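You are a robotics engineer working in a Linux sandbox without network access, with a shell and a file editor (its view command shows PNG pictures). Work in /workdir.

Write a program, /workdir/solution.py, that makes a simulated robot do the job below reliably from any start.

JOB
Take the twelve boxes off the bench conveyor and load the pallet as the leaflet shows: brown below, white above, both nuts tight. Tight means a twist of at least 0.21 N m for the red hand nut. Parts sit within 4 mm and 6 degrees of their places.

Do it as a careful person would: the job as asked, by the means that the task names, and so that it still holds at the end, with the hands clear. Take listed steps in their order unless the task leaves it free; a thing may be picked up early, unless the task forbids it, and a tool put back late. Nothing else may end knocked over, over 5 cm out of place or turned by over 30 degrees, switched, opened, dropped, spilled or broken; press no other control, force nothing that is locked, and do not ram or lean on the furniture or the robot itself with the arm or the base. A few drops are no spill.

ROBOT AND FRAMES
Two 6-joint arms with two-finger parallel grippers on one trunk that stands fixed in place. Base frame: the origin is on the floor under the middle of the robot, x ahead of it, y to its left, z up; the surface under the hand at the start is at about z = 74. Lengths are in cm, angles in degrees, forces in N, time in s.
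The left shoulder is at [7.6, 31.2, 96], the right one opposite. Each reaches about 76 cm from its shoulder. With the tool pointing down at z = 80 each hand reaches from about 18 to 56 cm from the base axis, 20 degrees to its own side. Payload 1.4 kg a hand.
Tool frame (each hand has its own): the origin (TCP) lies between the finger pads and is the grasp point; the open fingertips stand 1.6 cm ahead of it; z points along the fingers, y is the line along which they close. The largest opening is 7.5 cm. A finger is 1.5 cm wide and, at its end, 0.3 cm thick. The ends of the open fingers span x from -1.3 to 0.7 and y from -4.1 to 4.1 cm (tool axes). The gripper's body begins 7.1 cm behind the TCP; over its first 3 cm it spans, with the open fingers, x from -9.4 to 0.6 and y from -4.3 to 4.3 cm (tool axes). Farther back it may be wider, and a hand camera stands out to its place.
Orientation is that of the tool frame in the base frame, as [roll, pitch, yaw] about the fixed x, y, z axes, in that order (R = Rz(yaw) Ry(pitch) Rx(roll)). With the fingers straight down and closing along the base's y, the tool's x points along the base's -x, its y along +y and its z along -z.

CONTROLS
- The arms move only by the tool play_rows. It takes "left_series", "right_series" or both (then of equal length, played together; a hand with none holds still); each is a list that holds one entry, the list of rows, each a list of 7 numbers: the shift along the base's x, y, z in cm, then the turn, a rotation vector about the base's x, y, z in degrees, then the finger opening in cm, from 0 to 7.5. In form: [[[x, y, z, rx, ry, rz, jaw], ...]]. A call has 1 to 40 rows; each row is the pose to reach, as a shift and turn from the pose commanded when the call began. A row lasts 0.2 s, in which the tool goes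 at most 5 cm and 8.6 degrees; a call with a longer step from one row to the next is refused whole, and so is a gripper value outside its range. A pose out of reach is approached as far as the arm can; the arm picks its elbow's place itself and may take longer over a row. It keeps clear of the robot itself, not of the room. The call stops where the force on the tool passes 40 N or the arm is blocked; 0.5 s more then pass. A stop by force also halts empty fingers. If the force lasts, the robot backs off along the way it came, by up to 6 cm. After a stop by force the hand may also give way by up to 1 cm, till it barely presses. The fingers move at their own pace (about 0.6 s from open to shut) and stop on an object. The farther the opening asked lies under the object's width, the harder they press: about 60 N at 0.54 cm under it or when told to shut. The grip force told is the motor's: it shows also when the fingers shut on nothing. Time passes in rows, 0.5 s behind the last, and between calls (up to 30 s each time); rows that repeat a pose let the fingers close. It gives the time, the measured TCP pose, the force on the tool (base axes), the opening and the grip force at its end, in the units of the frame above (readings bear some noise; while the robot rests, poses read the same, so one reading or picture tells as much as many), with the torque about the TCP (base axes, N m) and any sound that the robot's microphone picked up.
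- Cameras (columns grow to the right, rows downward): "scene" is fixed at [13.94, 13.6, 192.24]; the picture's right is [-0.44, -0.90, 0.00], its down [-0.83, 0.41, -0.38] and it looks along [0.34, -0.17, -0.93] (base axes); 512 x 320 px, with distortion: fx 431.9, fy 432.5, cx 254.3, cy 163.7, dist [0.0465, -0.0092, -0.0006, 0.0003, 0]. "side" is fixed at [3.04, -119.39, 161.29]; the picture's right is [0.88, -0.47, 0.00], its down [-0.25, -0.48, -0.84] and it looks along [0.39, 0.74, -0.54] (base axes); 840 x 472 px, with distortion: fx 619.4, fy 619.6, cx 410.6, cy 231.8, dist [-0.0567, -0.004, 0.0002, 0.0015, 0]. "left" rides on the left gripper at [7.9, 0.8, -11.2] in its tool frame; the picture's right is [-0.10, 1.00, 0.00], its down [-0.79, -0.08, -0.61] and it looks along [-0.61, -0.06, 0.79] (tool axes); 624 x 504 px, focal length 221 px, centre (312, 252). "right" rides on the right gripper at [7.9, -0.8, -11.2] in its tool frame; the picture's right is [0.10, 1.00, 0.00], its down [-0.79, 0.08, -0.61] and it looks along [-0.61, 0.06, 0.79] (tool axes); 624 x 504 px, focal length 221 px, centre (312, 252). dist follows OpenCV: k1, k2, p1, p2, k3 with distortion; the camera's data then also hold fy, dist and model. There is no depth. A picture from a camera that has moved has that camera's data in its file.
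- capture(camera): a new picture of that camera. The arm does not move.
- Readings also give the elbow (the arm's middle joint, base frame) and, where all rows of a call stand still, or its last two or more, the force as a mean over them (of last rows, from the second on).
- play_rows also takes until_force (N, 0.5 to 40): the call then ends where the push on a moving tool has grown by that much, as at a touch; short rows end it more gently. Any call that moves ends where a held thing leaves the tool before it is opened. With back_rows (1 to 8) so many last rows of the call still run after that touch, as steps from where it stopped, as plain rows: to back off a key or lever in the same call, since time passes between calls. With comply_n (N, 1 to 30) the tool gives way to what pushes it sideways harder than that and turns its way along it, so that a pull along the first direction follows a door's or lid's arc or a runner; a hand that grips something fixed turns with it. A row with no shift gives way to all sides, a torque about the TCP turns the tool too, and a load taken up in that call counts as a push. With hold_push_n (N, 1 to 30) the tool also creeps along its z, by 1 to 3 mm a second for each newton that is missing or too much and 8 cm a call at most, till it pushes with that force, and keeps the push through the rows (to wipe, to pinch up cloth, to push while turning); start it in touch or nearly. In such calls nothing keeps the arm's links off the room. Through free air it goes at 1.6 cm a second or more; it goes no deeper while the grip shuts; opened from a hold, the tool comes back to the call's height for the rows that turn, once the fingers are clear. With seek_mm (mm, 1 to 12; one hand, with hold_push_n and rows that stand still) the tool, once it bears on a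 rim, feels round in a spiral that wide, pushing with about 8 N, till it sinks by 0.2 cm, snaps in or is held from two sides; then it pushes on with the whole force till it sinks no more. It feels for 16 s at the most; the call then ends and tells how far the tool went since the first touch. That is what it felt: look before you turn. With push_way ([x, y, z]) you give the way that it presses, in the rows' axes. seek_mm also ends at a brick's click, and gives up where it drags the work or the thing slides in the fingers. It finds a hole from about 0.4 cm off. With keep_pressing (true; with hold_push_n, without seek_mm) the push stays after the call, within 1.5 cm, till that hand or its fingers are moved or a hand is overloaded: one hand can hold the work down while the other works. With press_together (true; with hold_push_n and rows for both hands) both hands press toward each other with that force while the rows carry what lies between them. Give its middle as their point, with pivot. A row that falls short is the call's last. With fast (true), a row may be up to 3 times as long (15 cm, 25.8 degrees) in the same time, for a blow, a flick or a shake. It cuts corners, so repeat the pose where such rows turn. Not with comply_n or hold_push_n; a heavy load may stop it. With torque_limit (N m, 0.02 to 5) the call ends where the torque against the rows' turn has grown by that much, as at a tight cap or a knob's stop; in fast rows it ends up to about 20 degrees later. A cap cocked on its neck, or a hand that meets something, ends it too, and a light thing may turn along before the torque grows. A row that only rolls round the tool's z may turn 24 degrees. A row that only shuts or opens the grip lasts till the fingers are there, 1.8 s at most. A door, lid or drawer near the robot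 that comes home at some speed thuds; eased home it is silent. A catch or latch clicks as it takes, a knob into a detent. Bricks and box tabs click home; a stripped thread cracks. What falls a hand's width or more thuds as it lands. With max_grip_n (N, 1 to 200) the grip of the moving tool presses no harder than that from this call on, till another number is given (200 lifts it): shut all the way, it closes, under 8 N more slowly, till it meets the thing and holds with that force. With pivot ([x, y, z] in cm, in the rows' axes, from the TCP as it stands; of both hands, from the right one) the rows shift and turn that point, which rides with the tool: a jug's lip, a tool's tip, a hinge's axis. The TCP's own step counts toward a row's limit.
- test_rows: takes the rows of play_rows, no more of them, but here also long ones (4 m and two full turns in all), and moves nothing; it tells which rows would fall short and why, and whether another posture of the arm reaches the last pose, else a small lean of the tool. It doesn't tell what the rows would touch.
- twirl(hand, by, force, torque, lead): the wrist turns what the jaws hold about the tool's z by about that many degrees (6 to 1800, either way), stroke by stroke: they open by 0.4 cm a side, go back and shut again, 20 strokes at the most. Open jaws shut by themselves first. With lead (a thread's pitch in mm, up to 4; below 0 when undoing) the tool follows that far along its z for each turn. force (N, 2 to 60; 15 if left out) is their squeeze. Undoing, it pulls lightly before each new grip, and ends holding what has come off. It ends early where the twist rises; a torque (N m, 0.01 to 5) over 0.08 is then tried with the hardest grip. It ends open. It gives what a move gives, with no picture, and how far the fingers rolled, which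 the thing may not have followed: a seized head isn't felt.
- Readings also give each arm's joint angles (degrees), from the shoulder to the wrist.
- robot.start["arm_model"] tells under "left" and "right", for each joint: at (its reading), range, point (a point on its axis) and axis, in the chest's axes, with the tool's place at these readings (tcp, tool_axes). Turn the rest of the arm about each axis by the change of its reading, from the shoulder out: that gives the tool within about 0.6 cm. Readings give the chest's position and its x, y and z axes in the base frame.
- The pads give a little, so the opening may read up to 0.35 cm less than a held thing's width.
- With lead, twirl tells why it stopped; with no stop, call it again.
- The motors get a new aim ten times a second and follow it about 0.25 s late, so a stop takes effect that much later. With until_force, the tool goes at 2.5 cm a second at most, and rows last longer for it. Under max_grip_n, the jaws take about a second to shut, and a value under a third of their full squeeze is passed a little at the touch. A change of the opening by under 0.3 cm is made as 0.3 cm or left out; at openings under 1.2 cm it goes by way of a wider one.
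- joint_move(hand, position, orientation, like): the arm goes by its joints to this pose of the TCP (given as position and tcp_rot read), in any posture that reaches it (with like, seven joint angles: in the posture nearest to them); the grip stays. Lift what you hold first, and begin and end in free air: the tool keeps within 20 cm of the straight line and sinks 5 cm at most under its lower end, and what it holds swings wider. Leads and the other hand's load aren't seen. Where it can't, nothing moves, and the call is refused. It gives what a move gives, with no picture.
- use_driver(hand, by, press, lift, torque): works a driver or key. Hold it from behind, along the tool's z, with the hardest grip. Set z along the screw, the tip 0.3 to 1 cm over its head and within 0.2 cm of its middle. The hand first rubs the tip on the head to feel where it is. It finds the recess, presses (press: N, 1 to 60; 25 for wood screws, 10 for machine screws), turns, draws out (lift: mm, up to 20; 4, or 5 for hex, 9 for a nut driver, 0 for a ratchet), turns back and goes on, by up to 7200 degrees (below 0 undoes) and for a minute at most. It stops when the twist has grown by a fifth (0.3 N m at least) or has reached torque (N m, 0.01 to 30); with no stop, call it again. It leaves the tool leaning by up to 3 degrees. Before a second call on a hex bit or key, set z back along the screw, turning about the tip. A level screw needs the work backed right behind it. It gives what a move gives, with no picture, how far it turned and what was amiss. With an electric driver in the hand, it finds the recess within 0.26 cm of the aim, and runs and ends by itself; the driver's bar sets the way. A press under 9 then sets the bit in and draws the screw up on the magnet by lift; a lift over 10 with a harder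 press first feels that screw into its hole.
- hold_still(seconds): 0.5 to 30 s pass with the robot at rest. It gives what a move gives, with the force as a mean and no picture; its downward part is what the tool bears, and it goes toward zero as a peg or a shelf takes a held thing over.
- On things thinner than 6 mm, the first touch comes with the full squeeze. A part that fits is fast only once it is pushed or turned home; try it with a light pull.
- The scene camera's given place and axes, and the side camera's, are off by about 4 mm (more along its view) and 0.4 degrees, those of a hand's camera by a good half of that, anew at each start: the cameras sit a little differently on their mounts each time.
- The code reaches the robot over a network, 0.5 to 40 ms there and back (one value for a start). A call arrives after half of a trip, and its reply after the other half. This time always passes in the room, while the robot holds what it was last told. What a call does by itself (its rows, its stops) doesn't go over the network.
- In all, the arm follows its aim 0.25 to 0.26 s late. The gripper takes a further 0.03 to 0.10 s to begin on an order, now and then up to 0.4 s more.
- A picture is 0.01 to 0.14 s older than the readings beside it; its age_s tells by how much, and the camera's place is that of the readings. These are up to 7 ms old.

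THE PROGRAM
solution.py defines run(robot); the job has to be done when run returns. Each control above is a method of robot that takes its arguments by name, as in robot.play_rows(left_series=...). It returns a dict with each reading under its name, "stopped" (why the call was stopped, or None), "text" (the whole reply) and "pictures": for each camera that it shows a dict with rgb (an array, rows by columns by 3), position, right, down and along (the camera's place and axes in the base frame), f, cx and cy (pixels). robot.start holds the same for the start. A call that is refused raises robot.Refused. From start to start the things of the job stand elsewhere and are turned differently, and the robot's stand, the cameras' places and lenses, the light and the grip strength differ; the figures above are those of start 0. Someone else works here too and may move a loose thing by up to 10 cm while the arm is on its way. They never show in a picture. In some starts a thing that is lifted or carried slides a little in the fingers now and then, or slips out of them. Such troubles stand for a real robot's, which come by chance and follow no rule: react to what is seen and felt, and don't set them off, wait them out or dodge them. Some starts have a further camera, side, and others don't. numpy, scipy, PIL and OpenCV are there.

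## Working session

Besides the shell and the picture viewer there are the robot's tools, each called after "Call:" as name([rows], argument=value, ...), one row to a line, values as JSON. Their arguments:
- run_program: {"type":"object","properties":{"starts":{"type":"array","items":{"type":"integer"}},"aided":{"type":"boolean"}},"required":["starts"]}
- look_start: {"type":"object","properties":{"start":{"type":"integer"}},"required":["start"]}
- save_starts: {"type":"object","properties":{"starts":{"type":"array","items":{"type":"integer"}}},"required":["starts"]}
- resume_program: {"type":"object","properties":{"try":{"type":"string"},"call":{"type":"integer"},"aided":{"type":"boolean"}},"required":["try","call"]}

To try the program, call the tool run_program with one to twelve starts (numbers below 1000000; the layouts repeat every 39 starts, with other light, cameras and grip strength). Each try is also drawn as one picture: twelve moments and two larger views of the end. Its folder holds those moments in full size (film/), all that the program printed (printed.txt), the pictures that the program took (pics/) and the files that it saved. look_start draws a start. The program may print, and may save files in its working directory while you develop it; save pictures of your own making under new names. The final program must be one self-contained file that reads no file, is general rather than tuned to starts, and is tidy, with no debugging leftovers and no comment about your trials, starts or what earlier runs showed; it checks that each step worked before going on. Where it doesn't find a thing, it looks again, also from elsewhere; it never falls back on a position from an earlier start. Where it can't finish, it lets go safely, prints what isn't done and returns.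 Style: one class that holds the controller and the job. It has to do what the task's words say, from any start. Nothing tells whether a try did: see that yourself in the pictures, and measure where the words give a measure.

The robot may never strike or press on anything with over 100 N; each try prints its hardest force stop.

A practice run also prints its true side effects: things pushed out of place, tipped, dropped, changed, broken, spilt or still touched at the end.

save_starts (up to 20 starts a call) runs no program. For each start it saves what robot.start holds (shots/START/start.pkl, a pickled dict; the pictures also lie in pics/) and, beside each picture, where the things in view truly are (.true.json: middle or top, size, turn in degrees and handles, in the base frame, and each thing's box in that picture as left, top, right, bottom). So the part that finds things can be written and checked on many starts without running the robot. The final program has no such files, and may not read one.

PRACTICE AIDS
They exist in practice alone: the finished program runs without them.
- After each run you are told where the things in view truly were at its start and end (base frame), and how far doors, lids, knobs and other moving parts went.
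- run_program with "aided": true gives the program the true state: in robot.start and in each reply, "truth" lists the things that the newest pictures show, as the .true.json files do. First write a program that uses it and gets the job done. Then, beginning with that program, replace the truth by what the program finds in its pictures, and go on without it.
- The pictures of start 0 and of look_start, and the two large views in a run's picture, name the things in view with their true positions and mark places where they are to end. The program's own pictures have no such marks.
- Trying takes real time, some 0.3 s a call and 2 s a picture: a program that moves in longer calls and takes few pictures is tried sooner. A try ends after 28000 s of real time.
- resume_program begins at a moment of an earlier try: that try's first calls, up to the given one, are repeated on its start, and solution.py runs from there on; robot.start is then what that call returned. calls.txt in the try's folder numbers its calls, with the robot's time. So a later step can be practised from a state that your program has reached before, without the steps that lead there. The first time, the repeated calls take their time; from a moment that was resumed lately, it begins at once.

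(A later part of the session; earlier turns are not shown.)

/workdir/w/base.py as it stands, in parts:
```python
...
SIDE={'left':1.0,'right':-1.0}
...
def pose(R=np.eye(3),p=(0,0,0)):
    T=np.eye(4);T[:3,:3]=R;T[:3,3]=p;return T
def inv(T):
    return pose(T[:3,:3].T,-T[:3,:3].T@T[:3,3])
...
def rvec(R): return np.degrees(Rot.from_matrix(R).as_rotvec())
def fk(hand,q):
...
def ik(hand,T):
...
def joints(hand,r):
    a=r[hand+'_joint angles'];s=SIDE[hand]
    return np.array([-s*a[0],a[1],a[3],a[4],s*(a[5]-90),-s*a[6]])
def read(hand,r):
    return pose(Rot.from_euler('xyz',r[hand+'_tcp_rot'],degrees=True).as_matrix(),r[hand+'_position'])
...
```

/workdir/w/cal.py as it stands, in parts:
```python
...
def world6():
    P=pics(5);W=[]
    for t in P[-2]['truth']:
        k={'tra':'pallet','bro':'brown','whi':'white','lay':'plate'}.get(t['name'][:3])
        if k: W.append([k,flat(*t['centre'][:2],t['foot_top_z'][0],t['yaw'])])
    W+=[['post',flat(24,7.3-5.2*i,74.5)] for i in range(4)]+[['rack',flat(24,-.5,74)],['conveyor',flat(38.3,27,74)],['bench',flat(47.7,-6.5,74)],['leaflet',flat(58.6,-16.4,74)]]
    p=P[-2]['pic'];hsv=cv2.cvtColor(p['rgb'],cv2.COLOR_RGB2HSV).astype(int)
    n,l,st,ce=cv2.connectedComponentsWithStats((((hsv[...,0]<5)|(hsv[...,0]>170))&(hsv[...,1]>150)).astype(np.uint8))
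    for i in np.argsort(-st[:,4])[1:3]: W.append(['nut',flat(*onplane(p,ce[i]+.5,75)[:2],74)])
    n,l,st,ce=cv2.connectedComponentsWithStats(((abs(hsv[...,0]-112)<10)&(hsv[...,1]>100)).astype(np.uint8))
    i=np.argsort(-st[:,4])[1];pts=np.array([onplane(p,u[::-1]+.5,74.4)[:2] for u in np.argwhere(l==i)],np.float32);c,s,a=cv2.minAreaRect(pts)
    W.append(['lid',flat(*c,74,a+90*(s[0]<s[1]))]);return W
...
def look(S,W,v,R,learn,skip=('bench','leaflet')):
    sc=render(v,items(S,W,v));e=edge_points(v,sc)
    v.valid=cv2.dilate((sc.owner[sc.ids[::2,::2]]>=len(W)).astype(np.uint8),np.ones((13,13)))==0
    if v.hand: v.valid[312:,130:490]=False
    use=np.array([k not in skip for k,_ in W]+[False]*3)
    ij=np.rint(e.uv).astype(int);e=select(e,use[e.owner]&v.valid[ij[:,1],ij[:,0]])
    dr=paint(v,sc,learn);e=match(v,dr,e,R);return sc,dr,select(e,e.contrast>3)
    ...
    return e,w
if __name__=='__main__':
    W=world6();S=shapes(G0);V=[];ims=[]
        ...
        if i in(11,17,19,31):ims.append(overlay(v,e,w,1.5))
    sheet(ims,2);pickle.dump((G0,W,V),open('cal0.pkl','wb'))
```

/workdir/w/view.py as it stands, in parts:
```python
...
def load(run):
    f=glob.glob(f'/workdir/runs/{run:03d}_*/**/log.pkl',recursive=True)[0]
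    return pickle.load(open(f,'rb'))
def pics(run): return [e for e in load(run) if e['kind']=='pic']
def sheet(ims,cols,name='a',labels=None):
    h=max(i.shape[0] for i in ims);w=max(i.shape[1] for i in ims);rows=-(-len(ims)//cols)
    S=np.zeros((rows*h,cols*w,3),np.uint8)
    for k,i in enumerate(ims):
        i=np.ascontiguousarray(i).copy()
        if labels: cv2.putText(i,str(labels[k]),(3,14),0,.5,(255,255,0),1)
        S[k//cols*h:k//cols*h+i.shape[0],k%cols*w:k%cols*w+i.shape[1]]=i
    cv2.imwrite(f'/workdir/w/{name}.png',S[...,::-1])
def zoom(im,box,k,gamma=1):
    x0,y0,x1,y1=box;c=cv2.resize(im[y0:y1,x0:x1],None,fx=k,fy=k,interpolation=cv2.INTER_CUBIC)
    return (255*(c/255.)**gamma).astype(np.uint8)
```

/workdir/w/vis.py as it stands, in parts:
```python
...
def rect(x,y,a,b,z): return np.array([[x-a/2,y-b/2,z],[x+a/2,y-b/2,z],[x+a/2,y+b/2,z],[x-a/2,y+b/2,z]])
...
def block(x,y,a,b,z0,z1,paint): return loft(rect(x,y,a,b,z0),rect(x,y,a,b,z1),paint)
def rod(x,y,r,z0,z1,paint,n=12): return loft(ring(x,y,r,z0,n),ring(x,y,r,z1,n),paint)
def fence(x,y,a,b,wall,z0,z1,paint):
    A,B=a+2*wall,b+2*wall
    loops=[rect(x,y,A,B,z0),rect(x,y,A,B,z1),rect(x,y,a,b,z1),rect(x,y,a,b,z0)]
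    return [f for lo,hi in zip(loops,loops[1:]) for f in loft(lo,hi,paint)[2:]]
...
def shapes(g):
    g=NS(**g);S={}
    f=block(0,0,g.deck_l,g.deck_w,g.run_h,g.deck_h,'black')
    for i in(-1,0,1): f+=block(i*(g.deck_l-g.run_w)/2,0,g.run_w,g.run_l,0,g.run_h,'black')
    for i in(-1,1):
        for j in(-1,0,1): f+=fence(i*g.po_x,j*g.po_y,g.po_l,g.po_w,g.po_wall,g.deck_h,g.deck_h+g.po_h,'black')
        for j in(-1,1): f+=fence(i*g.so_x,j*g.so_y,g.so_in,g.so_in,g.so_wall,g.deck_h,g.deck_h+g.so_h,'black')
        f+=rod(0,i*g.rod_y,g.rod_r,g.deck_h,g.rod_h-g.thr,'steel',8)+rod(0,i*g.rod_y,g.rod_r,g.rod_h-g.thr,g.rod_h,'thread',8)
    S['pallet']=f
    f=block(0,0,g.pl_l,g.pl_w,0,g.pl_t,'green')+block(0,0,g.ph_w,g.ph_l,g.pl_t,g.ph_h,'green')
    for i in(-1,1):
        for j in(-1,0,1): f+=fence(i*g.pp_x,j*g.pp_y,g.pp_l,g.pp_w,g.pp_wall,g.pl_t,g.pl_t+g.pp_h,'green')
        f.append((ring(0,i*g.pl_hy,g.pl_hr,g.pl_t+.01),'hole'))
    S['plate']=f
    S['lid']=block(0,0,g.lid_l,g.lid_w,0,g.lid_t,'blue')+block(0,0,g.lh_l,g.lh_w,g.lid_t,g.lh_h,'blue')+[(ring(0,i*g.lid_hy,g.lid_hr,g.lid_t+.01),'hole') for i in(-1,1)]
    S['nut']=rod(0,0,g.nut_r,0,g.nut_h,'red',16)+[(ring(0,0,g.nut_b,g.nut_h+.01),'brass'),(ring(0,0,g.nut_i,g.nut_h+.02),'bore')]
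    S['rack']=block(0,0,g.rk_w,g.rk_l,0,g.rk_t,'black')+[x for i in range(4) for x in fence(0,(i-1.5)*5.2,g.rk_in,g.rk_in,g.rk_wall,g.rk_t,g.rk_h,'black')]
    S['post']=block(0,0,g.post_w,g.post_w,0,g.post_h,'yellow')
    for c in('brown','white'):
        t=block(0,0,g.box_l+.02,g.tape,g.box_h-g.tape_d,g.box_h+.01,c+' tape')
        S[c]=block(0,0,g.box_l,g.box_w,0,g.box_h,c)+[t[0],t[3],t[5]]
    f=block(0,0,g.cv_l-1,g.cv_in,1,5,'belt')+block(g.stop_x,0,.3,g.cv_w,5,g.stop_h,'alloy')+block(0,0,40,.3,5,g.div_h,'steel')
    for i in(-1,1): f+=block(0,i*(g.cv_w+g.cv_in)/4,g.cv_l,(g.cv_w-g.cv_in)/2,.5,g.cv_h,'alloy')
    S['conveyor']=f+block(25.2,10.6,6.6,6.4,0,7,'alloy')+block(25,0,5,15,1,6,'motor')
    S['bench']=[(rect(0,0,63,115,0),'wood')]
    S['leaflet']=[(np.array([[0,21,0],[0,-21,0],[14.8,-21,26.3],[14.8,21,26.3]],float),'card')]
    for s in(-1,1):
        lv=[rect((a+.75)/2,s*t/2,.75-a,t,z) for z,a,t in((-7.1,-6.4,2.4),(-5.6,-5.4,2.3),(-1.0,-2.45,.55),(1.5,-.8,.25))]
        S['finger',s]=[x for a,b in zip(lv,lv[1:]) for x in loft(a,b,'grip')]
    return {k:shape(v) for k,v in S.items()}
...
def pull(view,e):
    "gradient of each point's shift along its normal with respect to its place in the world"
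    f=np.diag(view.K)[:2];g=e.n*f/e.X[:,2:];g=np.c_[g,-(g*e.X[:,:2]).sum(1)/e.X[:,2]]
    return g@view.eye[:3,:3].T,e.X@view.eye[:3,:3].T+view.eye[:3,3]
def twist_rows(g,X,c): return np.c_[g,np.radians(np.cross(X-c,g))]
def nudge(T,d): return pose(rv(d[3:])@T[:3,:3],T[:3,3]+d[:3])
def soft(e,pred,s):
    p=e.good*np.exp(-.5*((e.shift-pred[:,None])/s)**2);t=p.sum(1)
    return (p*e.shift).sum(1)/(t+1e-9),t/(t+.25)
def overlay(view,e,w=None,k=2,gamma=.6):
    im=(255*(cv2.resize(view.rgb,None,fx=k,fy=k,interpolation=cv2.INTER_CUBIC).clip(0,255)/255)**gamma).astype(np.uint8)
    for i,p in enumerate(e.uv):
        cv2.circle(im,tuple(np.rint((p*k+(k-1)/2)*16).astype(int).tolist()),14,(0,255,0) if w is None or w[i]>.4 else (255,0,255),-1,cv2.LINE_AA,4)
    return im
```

View /workdir/w/a.png

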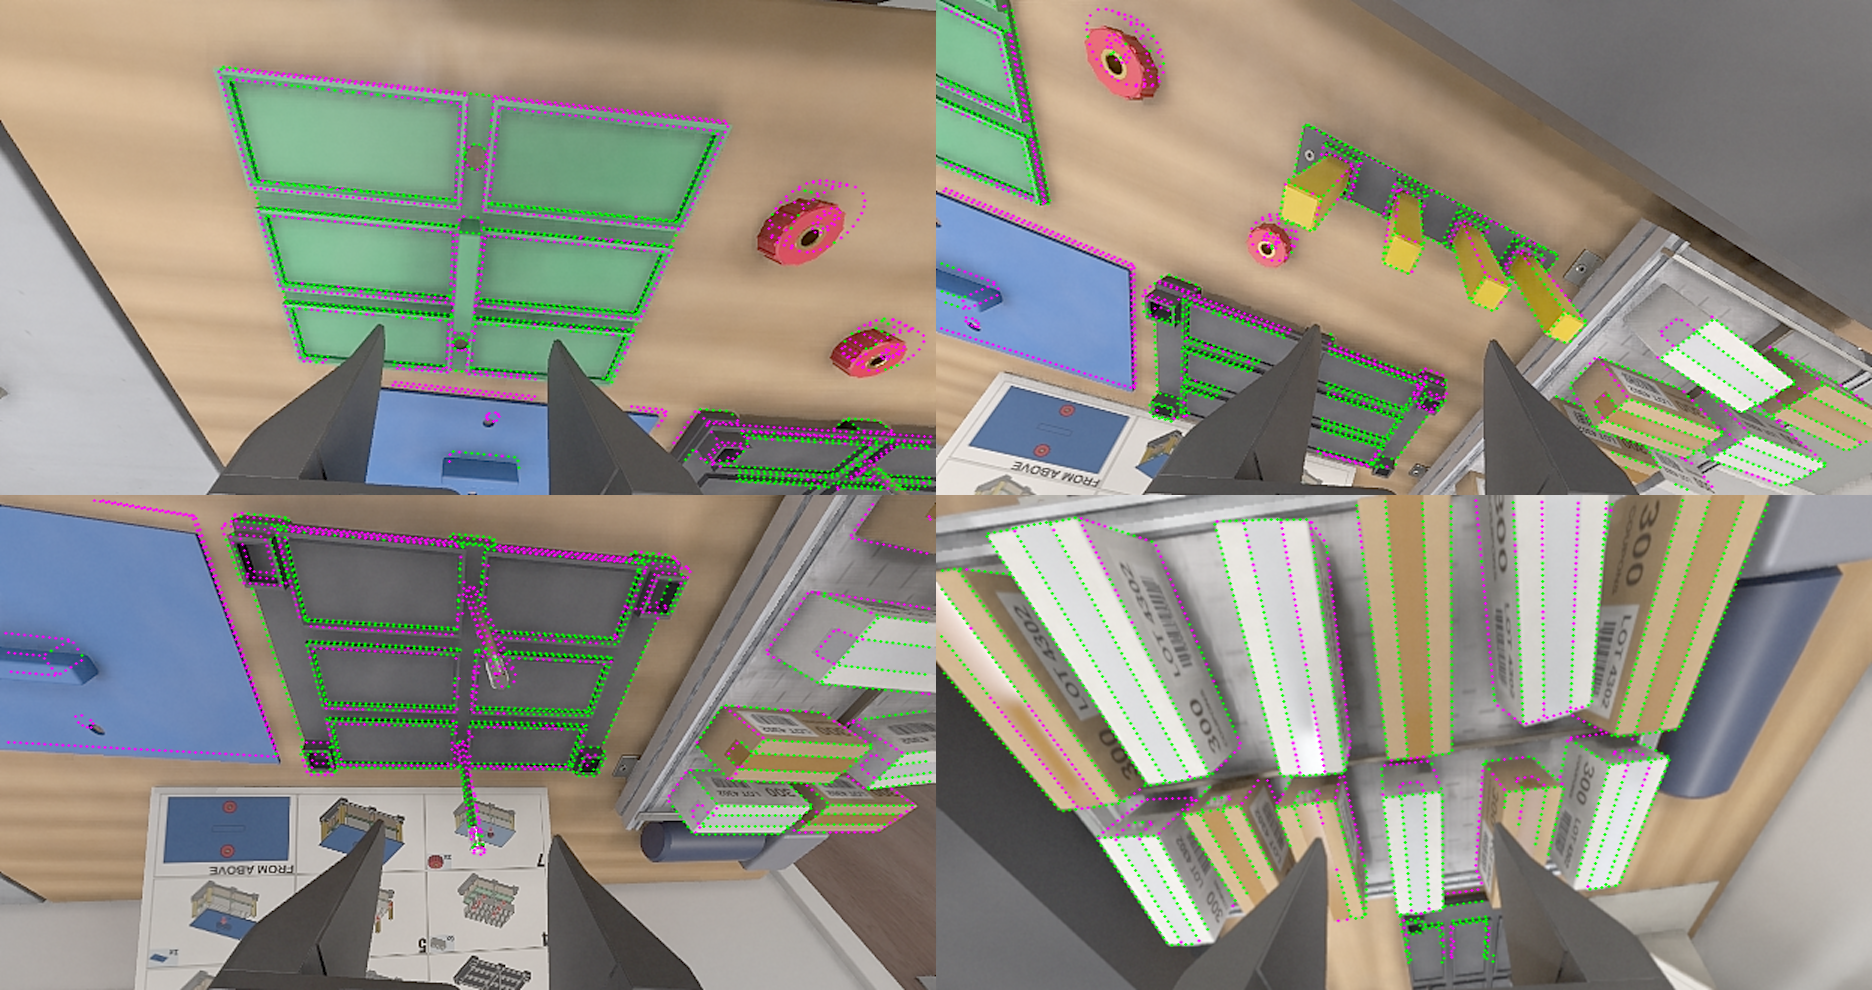

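```bash
cd /workdir/w; cat > cal2.py <<'EOF'
from cal import *
import sys
def bundle(G,W,V,plan,fixed,W0=None):
  names=[k for k in G if k not in fixed];W0=W0 or [T.copy() for _,T in W];Gp=dict(G)
  for R,learn,sig in plan:
    S=shapes(G);dS={}
    for n in names:
        S2=shapes({**G,n:G[n]+.002})
        for k in S:
            d=(S2[k].points-S[k].points)/.002
            if np.abs(d).max()>0: dS.setdefault(k,[]).append((names.index(n),d))
    nG,nW=len(names),6*len(W);N=nG+nW+6*len(V);data=[]
    for vi,v in enumerate(V):
        sc,dr,e=look(S,W,v,R,learn,());g,X=pull(v,e);J=np.zeros((len(g),nG+nW+6));J[:,-6:]=-twist_rows(g,X,v.eye[:3,3])
        for k in np.unique(e.owner):
            m=np.flatnonzero(e.owner==k);kind,T=W[k];J[m,nG+6*k:nG+6*k+6]=twist_rows(g[m],X[m],T[:3,3]);sh=S[kind]
            Xl=(X[m]-T[:3,3])@T[:3,:3];gl=g[m]@T[:3,:3];ia=np.zeros(len(m),int);ib=ia.copy();fr=np.zeros(len(m))
            for f in np.unique(e.face[m]):
                s=e.face[m]==f;a=np.arange(sh.first[f],sh.first[f+1]);b=np.roll(a,-1);A=sh.points[a];D=sh.points[b]-A
                t=np.clip(((Xl[s,None]-A)*D).sum(2)/(D*D).sum(1),0,1);j=np.linalg.norm(A+t[...,None]*D-Xl[s,None],axis=2).argmin(1)
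                ia[s],ib[s],fr[s]=a[j],b[j],t[np.arange(len(j)),j]
            for i,d in dS.get(kind,[]): J[m,i]=((d[ia]*(1-fr[:,None])+d[ib]*fr[:,None])*gl).sum(1)
        wk=np.array([.1 if k in('bench','leaflet','conveyor') else 1 for k,_ in W])[e.owner]
        data.append((e,J,np.r_[:nG+nW,nG+nW+6*vi:nG+nW+6*vi+6],wk))
    sd=np.r_[[.3]*nG,np.concatenate([[.05,.05,.003,.02,.02,.5] if k in('pallet','plate') else [.05,.05,.003 if T[2,3]<79.05 else .2,.3,1,.5] if k in('brown','white','post') else [1,1,.003,.02,.02,2] for k,T in W]),([1.5]*3+[4]*3)*len(V)]
    mu=np.r_[[Gp[n]-G[n] for n in names],np.concatenate([np.r_[A[:3,3]-T[:3,3],rvec(A[:3,:3]@T[:3,:3].T)] for A,(k,T) in zip(W0,W)]),np.zeros(6*len(V))]
    x=np.zeros(N)
    for s in sig:
      for _ in range(3):
        H=np.diag(1/sd**2);b=mu/sd**2;tot=[]
        for e,J,ix,wk in data:
            r,w=soft(e,J@x[ix],s);tot.append((w>.4).mean());w=w*wk/s**2/5;H[np.ix_(ix,ix)]+=J.T@(J*w[:,None]);b[ix]+=J.T@(w*r)
        x=np.linalg.solve(H,b)
    for i,n in enumerate(names): G[n]+=x[i]
    for k in range(len(W)): W[k][1]=nudge(W[k][1],x[nG+6*k:nG+6*k+6])
    for vi,v in enumerate(V): v.eye=nudge(v.eye,x[nG+nW+6*vi:][:6])
    print(R,np.mean(tot).round(3),end='; ')
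  return names
if __name__=='__main__':
    G,W,V=pickle.load(open('cal0.pkl','rb'))
    for w in W:
        if abs(w[1][0,3]-48.1)<.1 and w[1][1,3]>34: w[1][2,3]=79.2
    names=bundle(G,W,V,[(14,0,(8,5)),(12,0,(5,3)),(8,0,(3,2)),(5,0,(2,1.5)),(4,1,(1.5,1)),(3,1,(1,.7)),(3,1,(.8,.6)),(3,1,(.6,.5))],('box_l','box_w','box_h','post_h','post_w'))
    print({n:round(float(G[n]),2) for n in names})
    for k,T in W: 
        if k not in('brown','white'):print(k,T[:3,3],rvec(T[:3,:3]))
    pickle.dump((G,W,V),open('cal1.pkl','wb'));S=shapes(G);ims=[]
    for v in V:
        if v.i in(11,17,19,24):
            sc,dr,e=look(S,W,v,3,1,());r,w=soft(e,np.zeros(len(e.uv)),.8);x0,y0={11:(260,50),17:(180,40),19:(140,0),24:(130,100)}[v.i]
            ims.append(overlay(v,e,w,3)[3*y0:3*y0+600,3*x0:3*x0+960])
    sheet(ims,2)
EOF
time python3 cal2.py
```

```text
14 0.74; 12 0.737; 8 0.731; 5 0.725; 4 0.74; 3 0.715; 3 0.699; 3 0.673; {'deck_l': 28.4, 'deck_w': 16.43, 'run_h': 1.49, 'deck_h': 2.08, 'run_w': 2.79, 'run_l': 16.24, 'so_x': 12.96, 'so_y': 6.63, 'so_in': 1.75, 'so_wall': 0.26, 'so_h': 1.59, 'po_x': 6.19, 'po_y': 5.64, 'po_l': 10.35, 'po_w': 3.98, 'po_wall': 0.34, 'po_h': 0.48, 'rod_y': 5.62, 'rod_r': 0.37, 'rod_h': 15.54, 'thr': 2.04, 'pl_l': 23.46, 'pl_w': 16.07, 'pl_t': 0.38, 'pp_x': 6.17, 'pp_y': 5.62, 'pp_l': 10.26, 'pp_w': 3.84, 'pp_wall': 0.45, 'pp_h': 0.46, 'ph_l': 5.5, 'ph_w': 1.09, 'ph_h': 3.43, 'pl_hy': 5.61, 'pl_hr': 0.57, 'lid_l': 28.47, 'lid_w': 16.48, 'lid_t': 0.36, 'lh_l': 7.06, 'lh_w': 1.21, 'lh_h': 2.61, 'lid_hy': 5.62, 'lid_hr': 0.53, 'nut_r': 1.56, 'nut_h': 1.58, 'nut_b': 0.62, 'nut_i': 0.46, 'rk_l': 21.66, 'rk_w': 3.19, 'rk_t': 0.4, 'rk_in': 1.8, 'rk_wall': 0.4, 'rk_h': 2.13, 'tape': 1.41, 'tape_d': 2.04, 'cv_l': 43.4, 'cv_w': 27.16, 'cv_in': 24.3, 'cv_h': 5.23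, 'stop_x': -19.97, 'stop_h': 7.35, 'div_h': 6.41}
pallet [46.37 -6.14 74.  ] [  0.02   0.01 -90.46]
plate [ 27.4  -40.42  74.  ] [ -0.01   0.01 -91.3 ]
post [23.95  7.27 74.5 ] [0.15 0.   0.04]
post [23.94  2.06 74.5 ] [0.13 0.1  0.06]
post [23.94 -3.15 74.5 ] [0.21 0.13 0.02]
post [23.96 -8.36 74.5 ] [0.28 0.   0.14]
rack [23.93 -0.55 74.  ] [0.   0.   0.06]
conveyor [38.61 27.05 74.  ] [ 0.    0.   -0.03]
bench [47.6  -6.51 74.  ] [-0.   -0.   -0.42]
leaflet [ 58.55 -16.6   74.  ] [ 0.   -0.    0.06]
nut [ 31.4  -12.07  74.  ] [-0.    0.    0.23]
nut [ 24.04 -22.2   74.  ] [-0.   0.  -2.6]
lid [ 46.53 -37.98  74.  ] [-0.   -0.   86.95]
real	0m30.307s
user	0m36.004s
sys	0m0.387s
```

View /workdir/w/a.png

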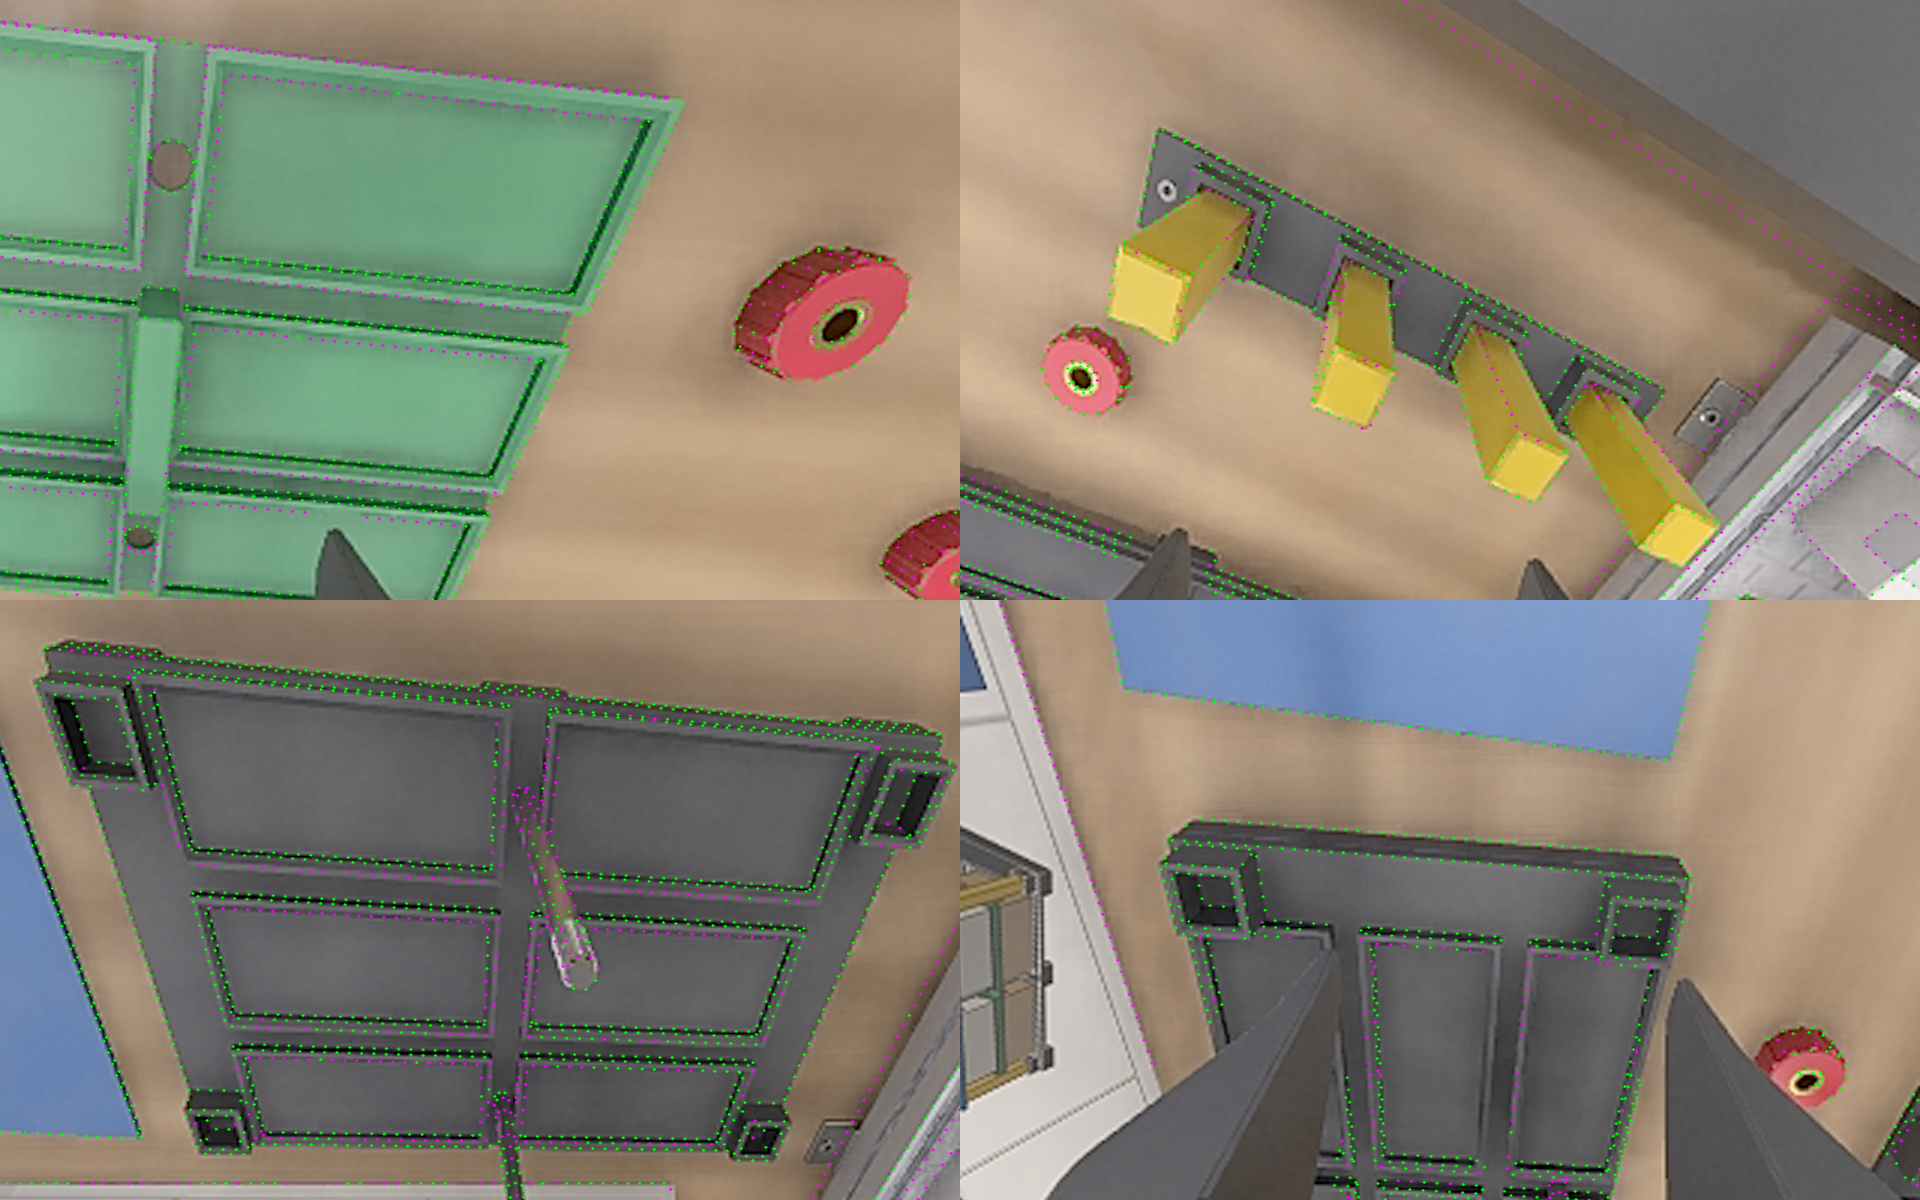

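```bash
cd /workdir/w; python3 - <<'EOF'
import re
s=open('vis.py').read()
s=s.replace("def fence(x,y,a,b,wall,z0,z1,paint):","def fence(x,y,a,b,wall,z0,z1,paint,c,d):")
s=s.replace("rect(x,y,a,b,z1),rect(x,y,a,b,z0)]","rect(x,y,a+2*c,b+2*c,z1),rect(x,y,a,b,z1-d),rect(x,y,a,b,z0)]")
s=s.replace("g.deck_h+g.po_h,'black')","g.deck_h+g.po_h,'black',g.po_c,g.po_d)").replace("g.deck_h+g.so_h,'black')","g.deck_h+g.so_h,'black',g.so_c,g.so_d)").replace("g.pl_t+g.pp_h,'green')","g.pl_t+g.pp_h,'green',g.pp_c,g.pp_d)").replace("g.rk_h,'black')","g.rk_h,'black',g.rk_c,g.rk_d)")
open('vis.py','w').write(s)
EOF
cat > cal3.py <<'EOF'
from cal2 import *
G,W,V=pickle.load(open('cal1.pkl','rb'))
G.update(po_c=.25,po_d=.25,pp_c=.25,pp_d=.25,so_c=.25,so_d=.25,rk_c=.25,rk_d=.25,po_l=10.2,po_w=3.8,po_wall=.45,po_h=.6,pp_l=10.2,pp_w=3.8,pp_wall=.45,pp_h=.6,so_in=1.7,so_wall=.4,so_h=1.7,rk_in=1.7,rk_h=2.2,run_l=16.4,ph_h=3.6)
names=bundle(G,W,V,[(3,1,(1.5,1))]*2+[(3,1,(1,.7))]*3+[(3,1,(.6,.5))]*5,('box_l','box_w','box_h','post_h','post_w'))
print({n:round(float(G[n]),2) for n in names})
pickle.dump((G,W,V),open('cal2.pkl','wb'));S=shapes(G);ims=[]
for v in V:
    if v.i in(11,24):
        sc,dr,e=look(S,W,v,3,1,());b={11:(420,70,500,170),24:(190,165,270,230)}[v.i]
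        ims+=[zoom(v.rgb.astype(np.uint8),b,6,.6),zoom(dr.astype(np.uint8),b,6,.6)]
sheet(ims,4)
EOF
python3 cal3.py
cat > err.py <<'EOF'
from cal import *
G,W,V=pickle.load(open('cal2.pkl','rb'))
def jac(h,q,M):
    A=fk(h,q)@M;J=[]
    for i in range(6):
        B=fk(h,q+np.eye(6)[i]*.01)@M;J.append(np.r_[B[:3,3]-A[:3,3],rvec(B[:3,:3]@A[:3,:3].T)]/.01)
    return np.array(J).T
for v in V:
    if v.hand:
        T=v.eye@inv(v.mount);d=np.r_[T[:3,3]-v.read[:3,3],rvec(T[:3,:3]@v.read[:3,:3].T)]
        print(v.i,v.q.round(0),d[:3],d[3:],np.linalg.solve(jac(v.hand,v.q,np.eye(4)),d).round(1))
EOF
python3 err.py
```

```text
3 0.787; 3 0.817; 3 0.795; 3 0.795; 3 0.793; 3 0.755; 3 0.755; 3 0.755; 3 0.755; 3 0.754; {'deck_l': 28.48, 'deck_w': 16.49, 'run_h': 1.51, 'deck_h': 2.06, 'run_w': 2.82, 'run_l': 16.26, 'so_x': 12.99, 'so_y': 6.64, 'so_in': 1.73, 'so_wall': 0.27, 'so_h': 1.62, 'po_x': 6.2, 'po_y': 5.64, 'po_l': 10.38, 'po_w': 3.95, 'po_wall': 0.37, 'po_h': 0.56, 'rod_y': 5.64, 'rod_r': 0.37, 'rod_h': 15.55, 'thr': 2.07, 'pl_l': 23.59, 'pl_w': 16.12, 'pl_t': 0.3, 'pp_x': 6.2, 'pp_y': 5.63, 'pp_l': 10.36, 'pp_w': 3.92, 'pp_wall': 0.4, 'pp_h': 0.58, 'ph_l': 5.51, 'ph_w': 1.09, 'ph_h': 3.41, 'pl_hy': 5.63, 'pl_hr': 0.56, 'lid_l': 28.56, 'lid_w': 16.51, 'lid_t': 0.33, 'lh_l': 7.09, 'lh_w': 1.21, 'lh_h': 2.6, 'lid_hy': 5.62, 'lid_hr': 0.53, 'nut_r': 1.56, 'nut_h': 1.56, 'nut_b': 0.59, 'nut_i': 0.47, 'rk_l': 21.72, 'rk_w': 3.21, 'rk_t': 0.37, 'rk_in': 1.7, 'rk_wall': 0.45, 'rk_h': 2.14, 'tape': 1.41, 'tape_d': 2.07, 'cv_l': 43.51, 'cv_w': 27.2, 'cv_in': 24.34, 'cv_h': 5.21, 'stop_x': -19.98, 'stop_h': 7.41, 'div_h': 6.44, 'po_c': 0.21, 'po_d': 0.19, 'pp_c': 0.23, 'pp_d': 0.22, 'so_c': 0.11, 'so_d': 0.12, 'rk_c': 0.1, 'rk_d': 0.13}
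0 [ -0.  -6. 110.  67.  -0.  -0.] [ 0.02 -0.43  0.2 ] [-0.5  -1.17 -1.9 ] [-0.7 -1.   0.5 -0.6 -0.7  1.1]
5 [  0.  31. 101.   8.  -0.   0.] [-0.06 -0.09  0.25] [ 0.13 -0.69 -2.22] [ 0.2 -0.7  0.9 -0.9 -1.5  1.9]
6 [-8. 36. 76. 68. -0. -8.] [ 0.17 -0.33  0.06] [-0.87 -1.16 -1.79] [-0.3 -0.8  0.9 -1.4 -0.7  1.5]
7 [-8. 44. 77. 58. -0. -8.] [ 0.09 -0.46  0.03] [-0.93 -1.03 -1.97] [-0.5 -0.8  1.1 -1.5 -0.8  1.5]
8 [ -2.  37.  91.  52.  -0. -82.] [-0.08 -0.49  0.07] [-0.53 -0.91 -2.17] [-0.5 -0.6  0.9 -1.3 -0.5  1.6]
9 [-19.  40.  80.  60.  -0.  60.] [ 0.13 -0.47 -0.05] [-0.94 -0.64 -1.53] [-0.3 -0.5  0.8 -1.2 -0.7  1.2]
10 [-19.   9. 113.  58.  -0. -19.] [ 0.02 -0.5   0.06] [-0.85 -0.98 -1.85] [-0.9 -0.7  0.5 -1.  -0.5  1. ]
11 [-20.  12. 126.  42.  -0. -20.] [ 0.03 -0.39  0.03] [-0.88 -0.97 -1.7 ] [-0.7 -0.7  0.6 -1.1 -0.5  1. ]
12 [-14.   5. 136.  39.  -0. -84.] [-0.11 -0.52  0.17] [-0.63 -1.08 -1.91] [-1.  -0.9  0.6 -0.9 -0.3  0.9]
13 [-40.  12. 125.  43.  -0.  49.] [ 0.05 -0.61 -0.05] [-0.91 -0.41 -1.63] [-0.8 -0.1  0.1 -0.9 -0.4  0.8]
14 [ 13.  -1. 125.  56.   0.  14.] [ 0.14 -0.31  0.02] [-0.77 -1.52 -1.97] [-0.4 -1.2  0.9 -0.9 -1.1  1.6]
15 [ 38.   9. 134.  37.   0. -22.] [ 0.05 -0.26 -0.  ] [-0.4  -1.87 -2.01] [ 0.1 -1.2  1.3 -1.4 -1.5  2.1]
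16 [ 41.   1. 116.  63.   0. -18.] [ 0.01 -0.13  0.04] [-0.24 -1.88 -1.93] [ 0.4 -1.3  1.1 -1.1 -1.4  2.3]
17 [50. 25. 88. 67.  0. 30.] [ 0.05 -0.01 -0.17] [-0.37 -1.93 -1.92] [ 0.5 -1.   1.5 -1.5 -1.7  2.4]
18 [33. 31. 69. 79. -0. 32.] [ 0.05  0.08 -0.05] [-0.67 -1.73 -1.73] [ 0.5 -1.1  1.6 -1.5 -1.5  2.2]
19 [27. 35. 62. 68.  0. 27.] [ 0.   -0.01  0.11] [-0.37 -1.18 -1.93] [ 0.3 -1.3  1.8 -1.5 -1.4  2. ]
20 [26. 46. 46. 64. -2. 26.] [0.02 0.07 0.2 ] [ 0.17 -0.86 -1.91] [ 0.3 -1.2  1.9 -1.4 -1.1  1.9]
21 [ 33.  32.  72.  58.   6. -56.] [-0.12 -0.2   0.16] [-0.16 -0.95 -2.16] [ 0.3 -1.1  1.6 -1.4 -1.4  2.1]
22 [ 27.  31.  74.  65.   2. -63.] [-0.12  0.03  0.23] [-0.14 -1.27 -1.84] [ 0.4 -1.2  1.5 -1.5 -1.1  2.1]
23 [ 20.  35.  67.  77.   0. -70.] [-0.06 -0.03  0.26] [-0.4  -1.61 -1.82] [ 0.3 -1.4  1.7 -1.7 -0.9  2.1]
24 [ 21.  35.  89.  56.   0. -69.] [ 0.   -0.37  0.11] [-0.48 -1.32 -1.95] [-0.2 -1.   1.4 -1.5 -0.9  1.8]
25 [ 21.  31.  72.  77.   0. -69.] [-0.03 -0.25  0.22] [-0.46 -1.61 -1.99] [ 0.  -1.4  1.7 -1.6 -1.   2. ]
26 [17. 24. 83. 63.  0. 76.] [ 0.07 -0.16  0.12] [-0.72 -1.16 -1.8 ] [ 0.3 -1.2  1.3 -1.1 -1.4  1.9]
27 [ 0.  6. 97. 66. -0.  0.] [ 0.07 -0.32  0.17] [-0.41 -1.12 -1.81] [-0.4 -0.9  0.6 -0.8 -0.7  1.3]
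28 [-54.   4. 101.  75.  -0.  -4.] [-0.09 -0.71 -0.04] [-0.85 -0.25 -1.73] [-1.1  0.4 -0.5 -0.8 -0.3  0.7]
29 [ -0.   3. 102.  76.   0.  -0.] [-0.06 -0.11 -0.02] [ 0.24 -4.2  -1.28] [-0.6 -4.   3.5 -3.7  0.3  0.7]
30 [-4. 26. 83. 72.  0. -4.] [ 0.02 -0.1  -0.1 ] [-0.07 -4.09 -1.14] [-0.4 -3.9  5.2 -5.4  0.3  0.8]
31 [-12.  18.  98.  64.  -0.  78.] [-0.12 -0.34  0.16] [-0.29 -4.14 -1.06] [-0.9 -4.   4.9 -5.   0.6  0.2]
32 [-18.  -6. 129.  57.  -0.  72.] [-0.21 -0.58  0.13] [-0.85 -4.28 -1.17] [-1.9 -4.5  3.6 -3.4  0.5 -0.8]
33 [ -4. -20. 144.  55.   0.  85.] [-0.11 -0.21  0.17] [ 0.09 -4.54 -1.32] [-1.2 -5.7  3.2 -2.   0.4  0.1]
34 [-10.  35.  72.  67.   0.  81.] [-0.11 -0.38  0.36] [-0.05 -4.16 -1.25] [-0.8 -4.8  7.2 -6.5  0.6  0.6]
35 [-4. 39. 61. 54.  1. -3.] [-0.04 -0.34  0.71] [ 0.58 -3.86 -1.31] [-0.6 -4.6  7.  -6.2  0.5  1. ]
36 [  2.  16. 100.  64.   0. -87.] [0.05 0.15 0.29] [ 0.11 -4.56 -1.46] [ 0.3 -3.9  4.3 -5.  -0.1  1.7]
37 [-42.  18.  92.  69.   0.  18.] [-0.51 -1.27 -0.1 ] [-2.31 -3.21 -1.02] [-2.4 -2.7  3.2 -4.4  0.4 -1.4]
38 [-42.  32.  68.  60.  -2.  47.] [-0.53 -1.32  0.52] [-1.74 -3.42 -0.98] [-2.1 -2.9  4.1 -5.   1.3 -0.7]
39 [ -0.   3. 101.  76.  -0.  -0.] [-0.06 -0.14 -0.04] [ 0.2  -4.24 -1.34] [-0.6 -4.   3.6 -3.8  0.2  0.7]
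40 [ 55.   3. 101.  76.   0.   5.] [-0.88  1.53 -0.13] [ 3.27 -2.41 -1.37] [ 3.  -2.1  1.8 -3.8 -0.1  4.4]
```

View /workdir/w/a.png

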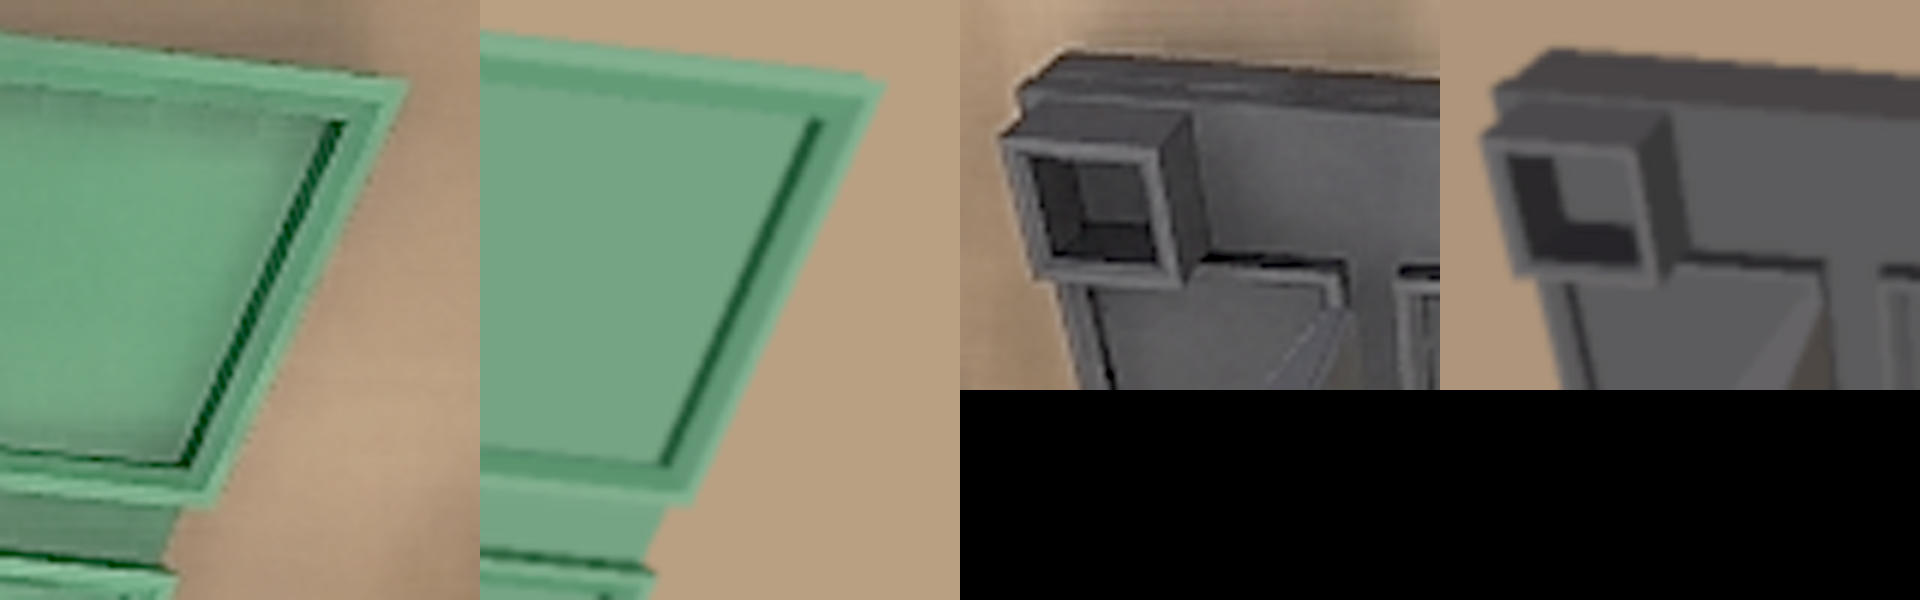

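```bash
cd /workdir/w; cat > err.py <<'EOF'
from cal import *
G,W,V=pickle.load(open('cal2.pkl','rb'));P=pics(5)
def jac(h,q,M):
    A=fk(h,q)@M;J=[]
    for i in range(6):
        B=fk(h,q+np.eye(6)[i]*.01)@M;J.append(np.r_[B[:3,3]-A[:3,3],rvec(B[:3,:3]@A[:3,:3].T)]/.01)
    return np.array(J).T
def skew(v): return np.cross(np.eye(3),v)
for h in SIDE:
  for use in (('base','off','mount'),('base','off','mount','grav'),('base','off','mount','grav','tilt'),('base','off','mount','grav','gain'),('base','off','mount','grav','lash'),('base','off','mount','grav','lag')):
    A=[];b=[];Ms=[]
    for v in V:
        if v.hand!=h: continue
        T=v.eye@inv(v.mount);d=np.r_[T[:3,3]-v.read[:3,3],rvec(T[:3,:3]@v.read[:3,:3].T)];J=jac(h,v.q,np.eye(4));R=T[:3,:3]
        Jc=jac(h,v.q,pose(p=(-4.4,0,-14)));tau=Jc[2]*57.3/30
        lag=ik(h,P[v.i]['cmd'][h])-v.q;prev=joints(h,P[v.i-1]['reply'])
        C=dict(base=np.eye(6)[:,:3],off=J,mount=np.block([[R,np.radians(-skew(T[:3,3]-v.eye[:3,3])@R)],[0*R,R]]),grav=(J*tau)[:,1:4],tilt=np.vstack([np.radians(-skew(T[:3,3]-[6,30*SIDE[h],92])),np.eye(3)])[:,:2],gain=J*(v.q-[0,20,90,60,0,0])/100,lash=J*np.tanh((v.q-prev)/1),lag=J*lag)
        SD=dict(base=[3]*3,off=[4]*6,mount=[.25]*6,grav=[1]*3,tilt=[1]*2,gain=[2]*6,lash=[.5]*6,lag=[.5]*6)
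        A.append(np.hstack([C[u] for u in use]));b.append(d)
    sd=np.concatenate([SD[u] for u in use]);A=np.array(A);b=np.array(b);w=1/np.array([.07]*3+[.15]*3)
    Aw=(A*w[:,None]).reshape(-1,len(sd));x=np.linalg.solve(Aw.T@Aw+np.diag(1/sd**2),Aw.T@(b*w).ravel())
    print(h,use[3:],(b-A@x).std(0));print('    ',x)
EOF
python3 err.py
```

```text
left () [0.03 0.07 0.06 0.16 0.16 0.14]
     [-1.92 -0.07  0.27  0.01  0.06 -0.21 -4.21  0.28  1.26 -0.09 -0.15  0.06  0.11  0.31  0.02]
left ('grav',) [0.04 0.07 0.05 0.15 0.07 0.14]
     [-1.87 -0.07  0.35 -0.01 -0.5  -0.23 -4.12  0.3   1.24 -0.12 -0.15  0.21  0.13  0.31  0.02 -0.32 -0.14 -0.69]
left ('grav', 'tilt') [0.04 0.07 0.04 0.08 0.06 0.13]
     [-1.84 -0.04  0.33 -0.   -0.15 -0.15 -4.03  0.18  1.24 -0.11 -0.14  0.22  0.1   0.25  0.02 -0.3   0.02 -0.73  0.09 -0.36]
left ('grav', 'gain') [0.03 0.07 0.05 0.15 0.07 0.12]
     [-1.92 -0.05  0.17 -0.04 -0.79 -0.85 -3.63  0.29  1.24 -0.12 -0.15  0.22  0.12  0.31  0.02 -0.61 -0.23 -0.69 -0.13 -0.16  0.34 -0.07 -0.89 -0.08]
left ('grav', 'lash') [0.04 0.04 0.05 0.13 0.09 0.06]
     [-1.93 -0.04  0.22 -0.03 -0.31 -0.66 -3.69  0.29  1.23 -0.15 -0.14  0.26  0.1   0.29  0.02 -0.17 -0.11 -0.62 -0.1   0.1   0.04 -0.03 -0.09 -0.05]
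left ('grav', 'lag') [0.04 0.06 0.04 0.13 0.09 0.11]
     [-1.88 -0.06  0.3  -0.04 -0.39 -0.22 -4.01  0.3   1.2  -0.16 -0.15  0.19  0.13  0.29  0.03 -0.19 -0.07 -0.54 -0.28  0.33  0.04 -0.08 -0.15 -0.22]
right () [0.05 0.09 0.06 0.35 0.2  0.16]
     [-0.32 -0.32  0.03  0.29  0.03  0.1  -1.1  -0.88  2.08  0.02 -0.01 -0.11  0.15 -0.13  0.01]
right ('grav',) [0.05 0.09 0.06 0.35 0.15 0.16]
     [-0.32 -0.32  0.15  0.29 -0.14  0.42 -1.09 -0.89  2.08  0.02 -0.01  0.05  0.14 -0.13  0.02 -0.1   0.41 -1.8 ]
right ('grav', 'tilt') [0.04 0.09 0.04 0.13 0.09 0.16]
     [-0.32 -0.33  0.2   0.29  0.76  0.26 -1.07 -0.88  2.08  0.03 -0.01  0.11  0.11 -0.19  0.03 -0.14  0.38 -2.12  0.08 -0.88]
right ('grav', 'gain') [0.05 0.09 0.06 0.34 0.15 0.12]
     [-0.34 -0.33  0.19  0.31  0.12 -0.17 -0.98 -0.88  2.07  0.02 -0.01  0.12  0.15 -0.15  0.02  0.11 -0.17 -1.49 -0.04  0.48  0.2  -0.13 -4.1  -0.23]
right ('grav', 'lash') [0.03 0.05 0.06 0.35 0.15 0.09]
     [-0.36 -0.31  0.16  0.22 -0.11  0.14 -1.   -0.88  2.01 -0.02 -0.01  0.09  0.15 -0.13  0.01 -0.07  0.16 -1.42 -0.15  0.02  0.02 -0.02 -0.12 -0.04]
right ('grav', 'lag') [0.04 0.09 0.06 0.34 0.14 0.14]
     [-0.37 -0.3   0.16  0.2   0.05  0.16 -1.   -0.87  1.99  0.03  0.01  0.07  0.16 -0.17  0.01 -0.04  0.29 -1.77 -0.43  0.   -0.02 -0.04  0.51 -0.18]
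```

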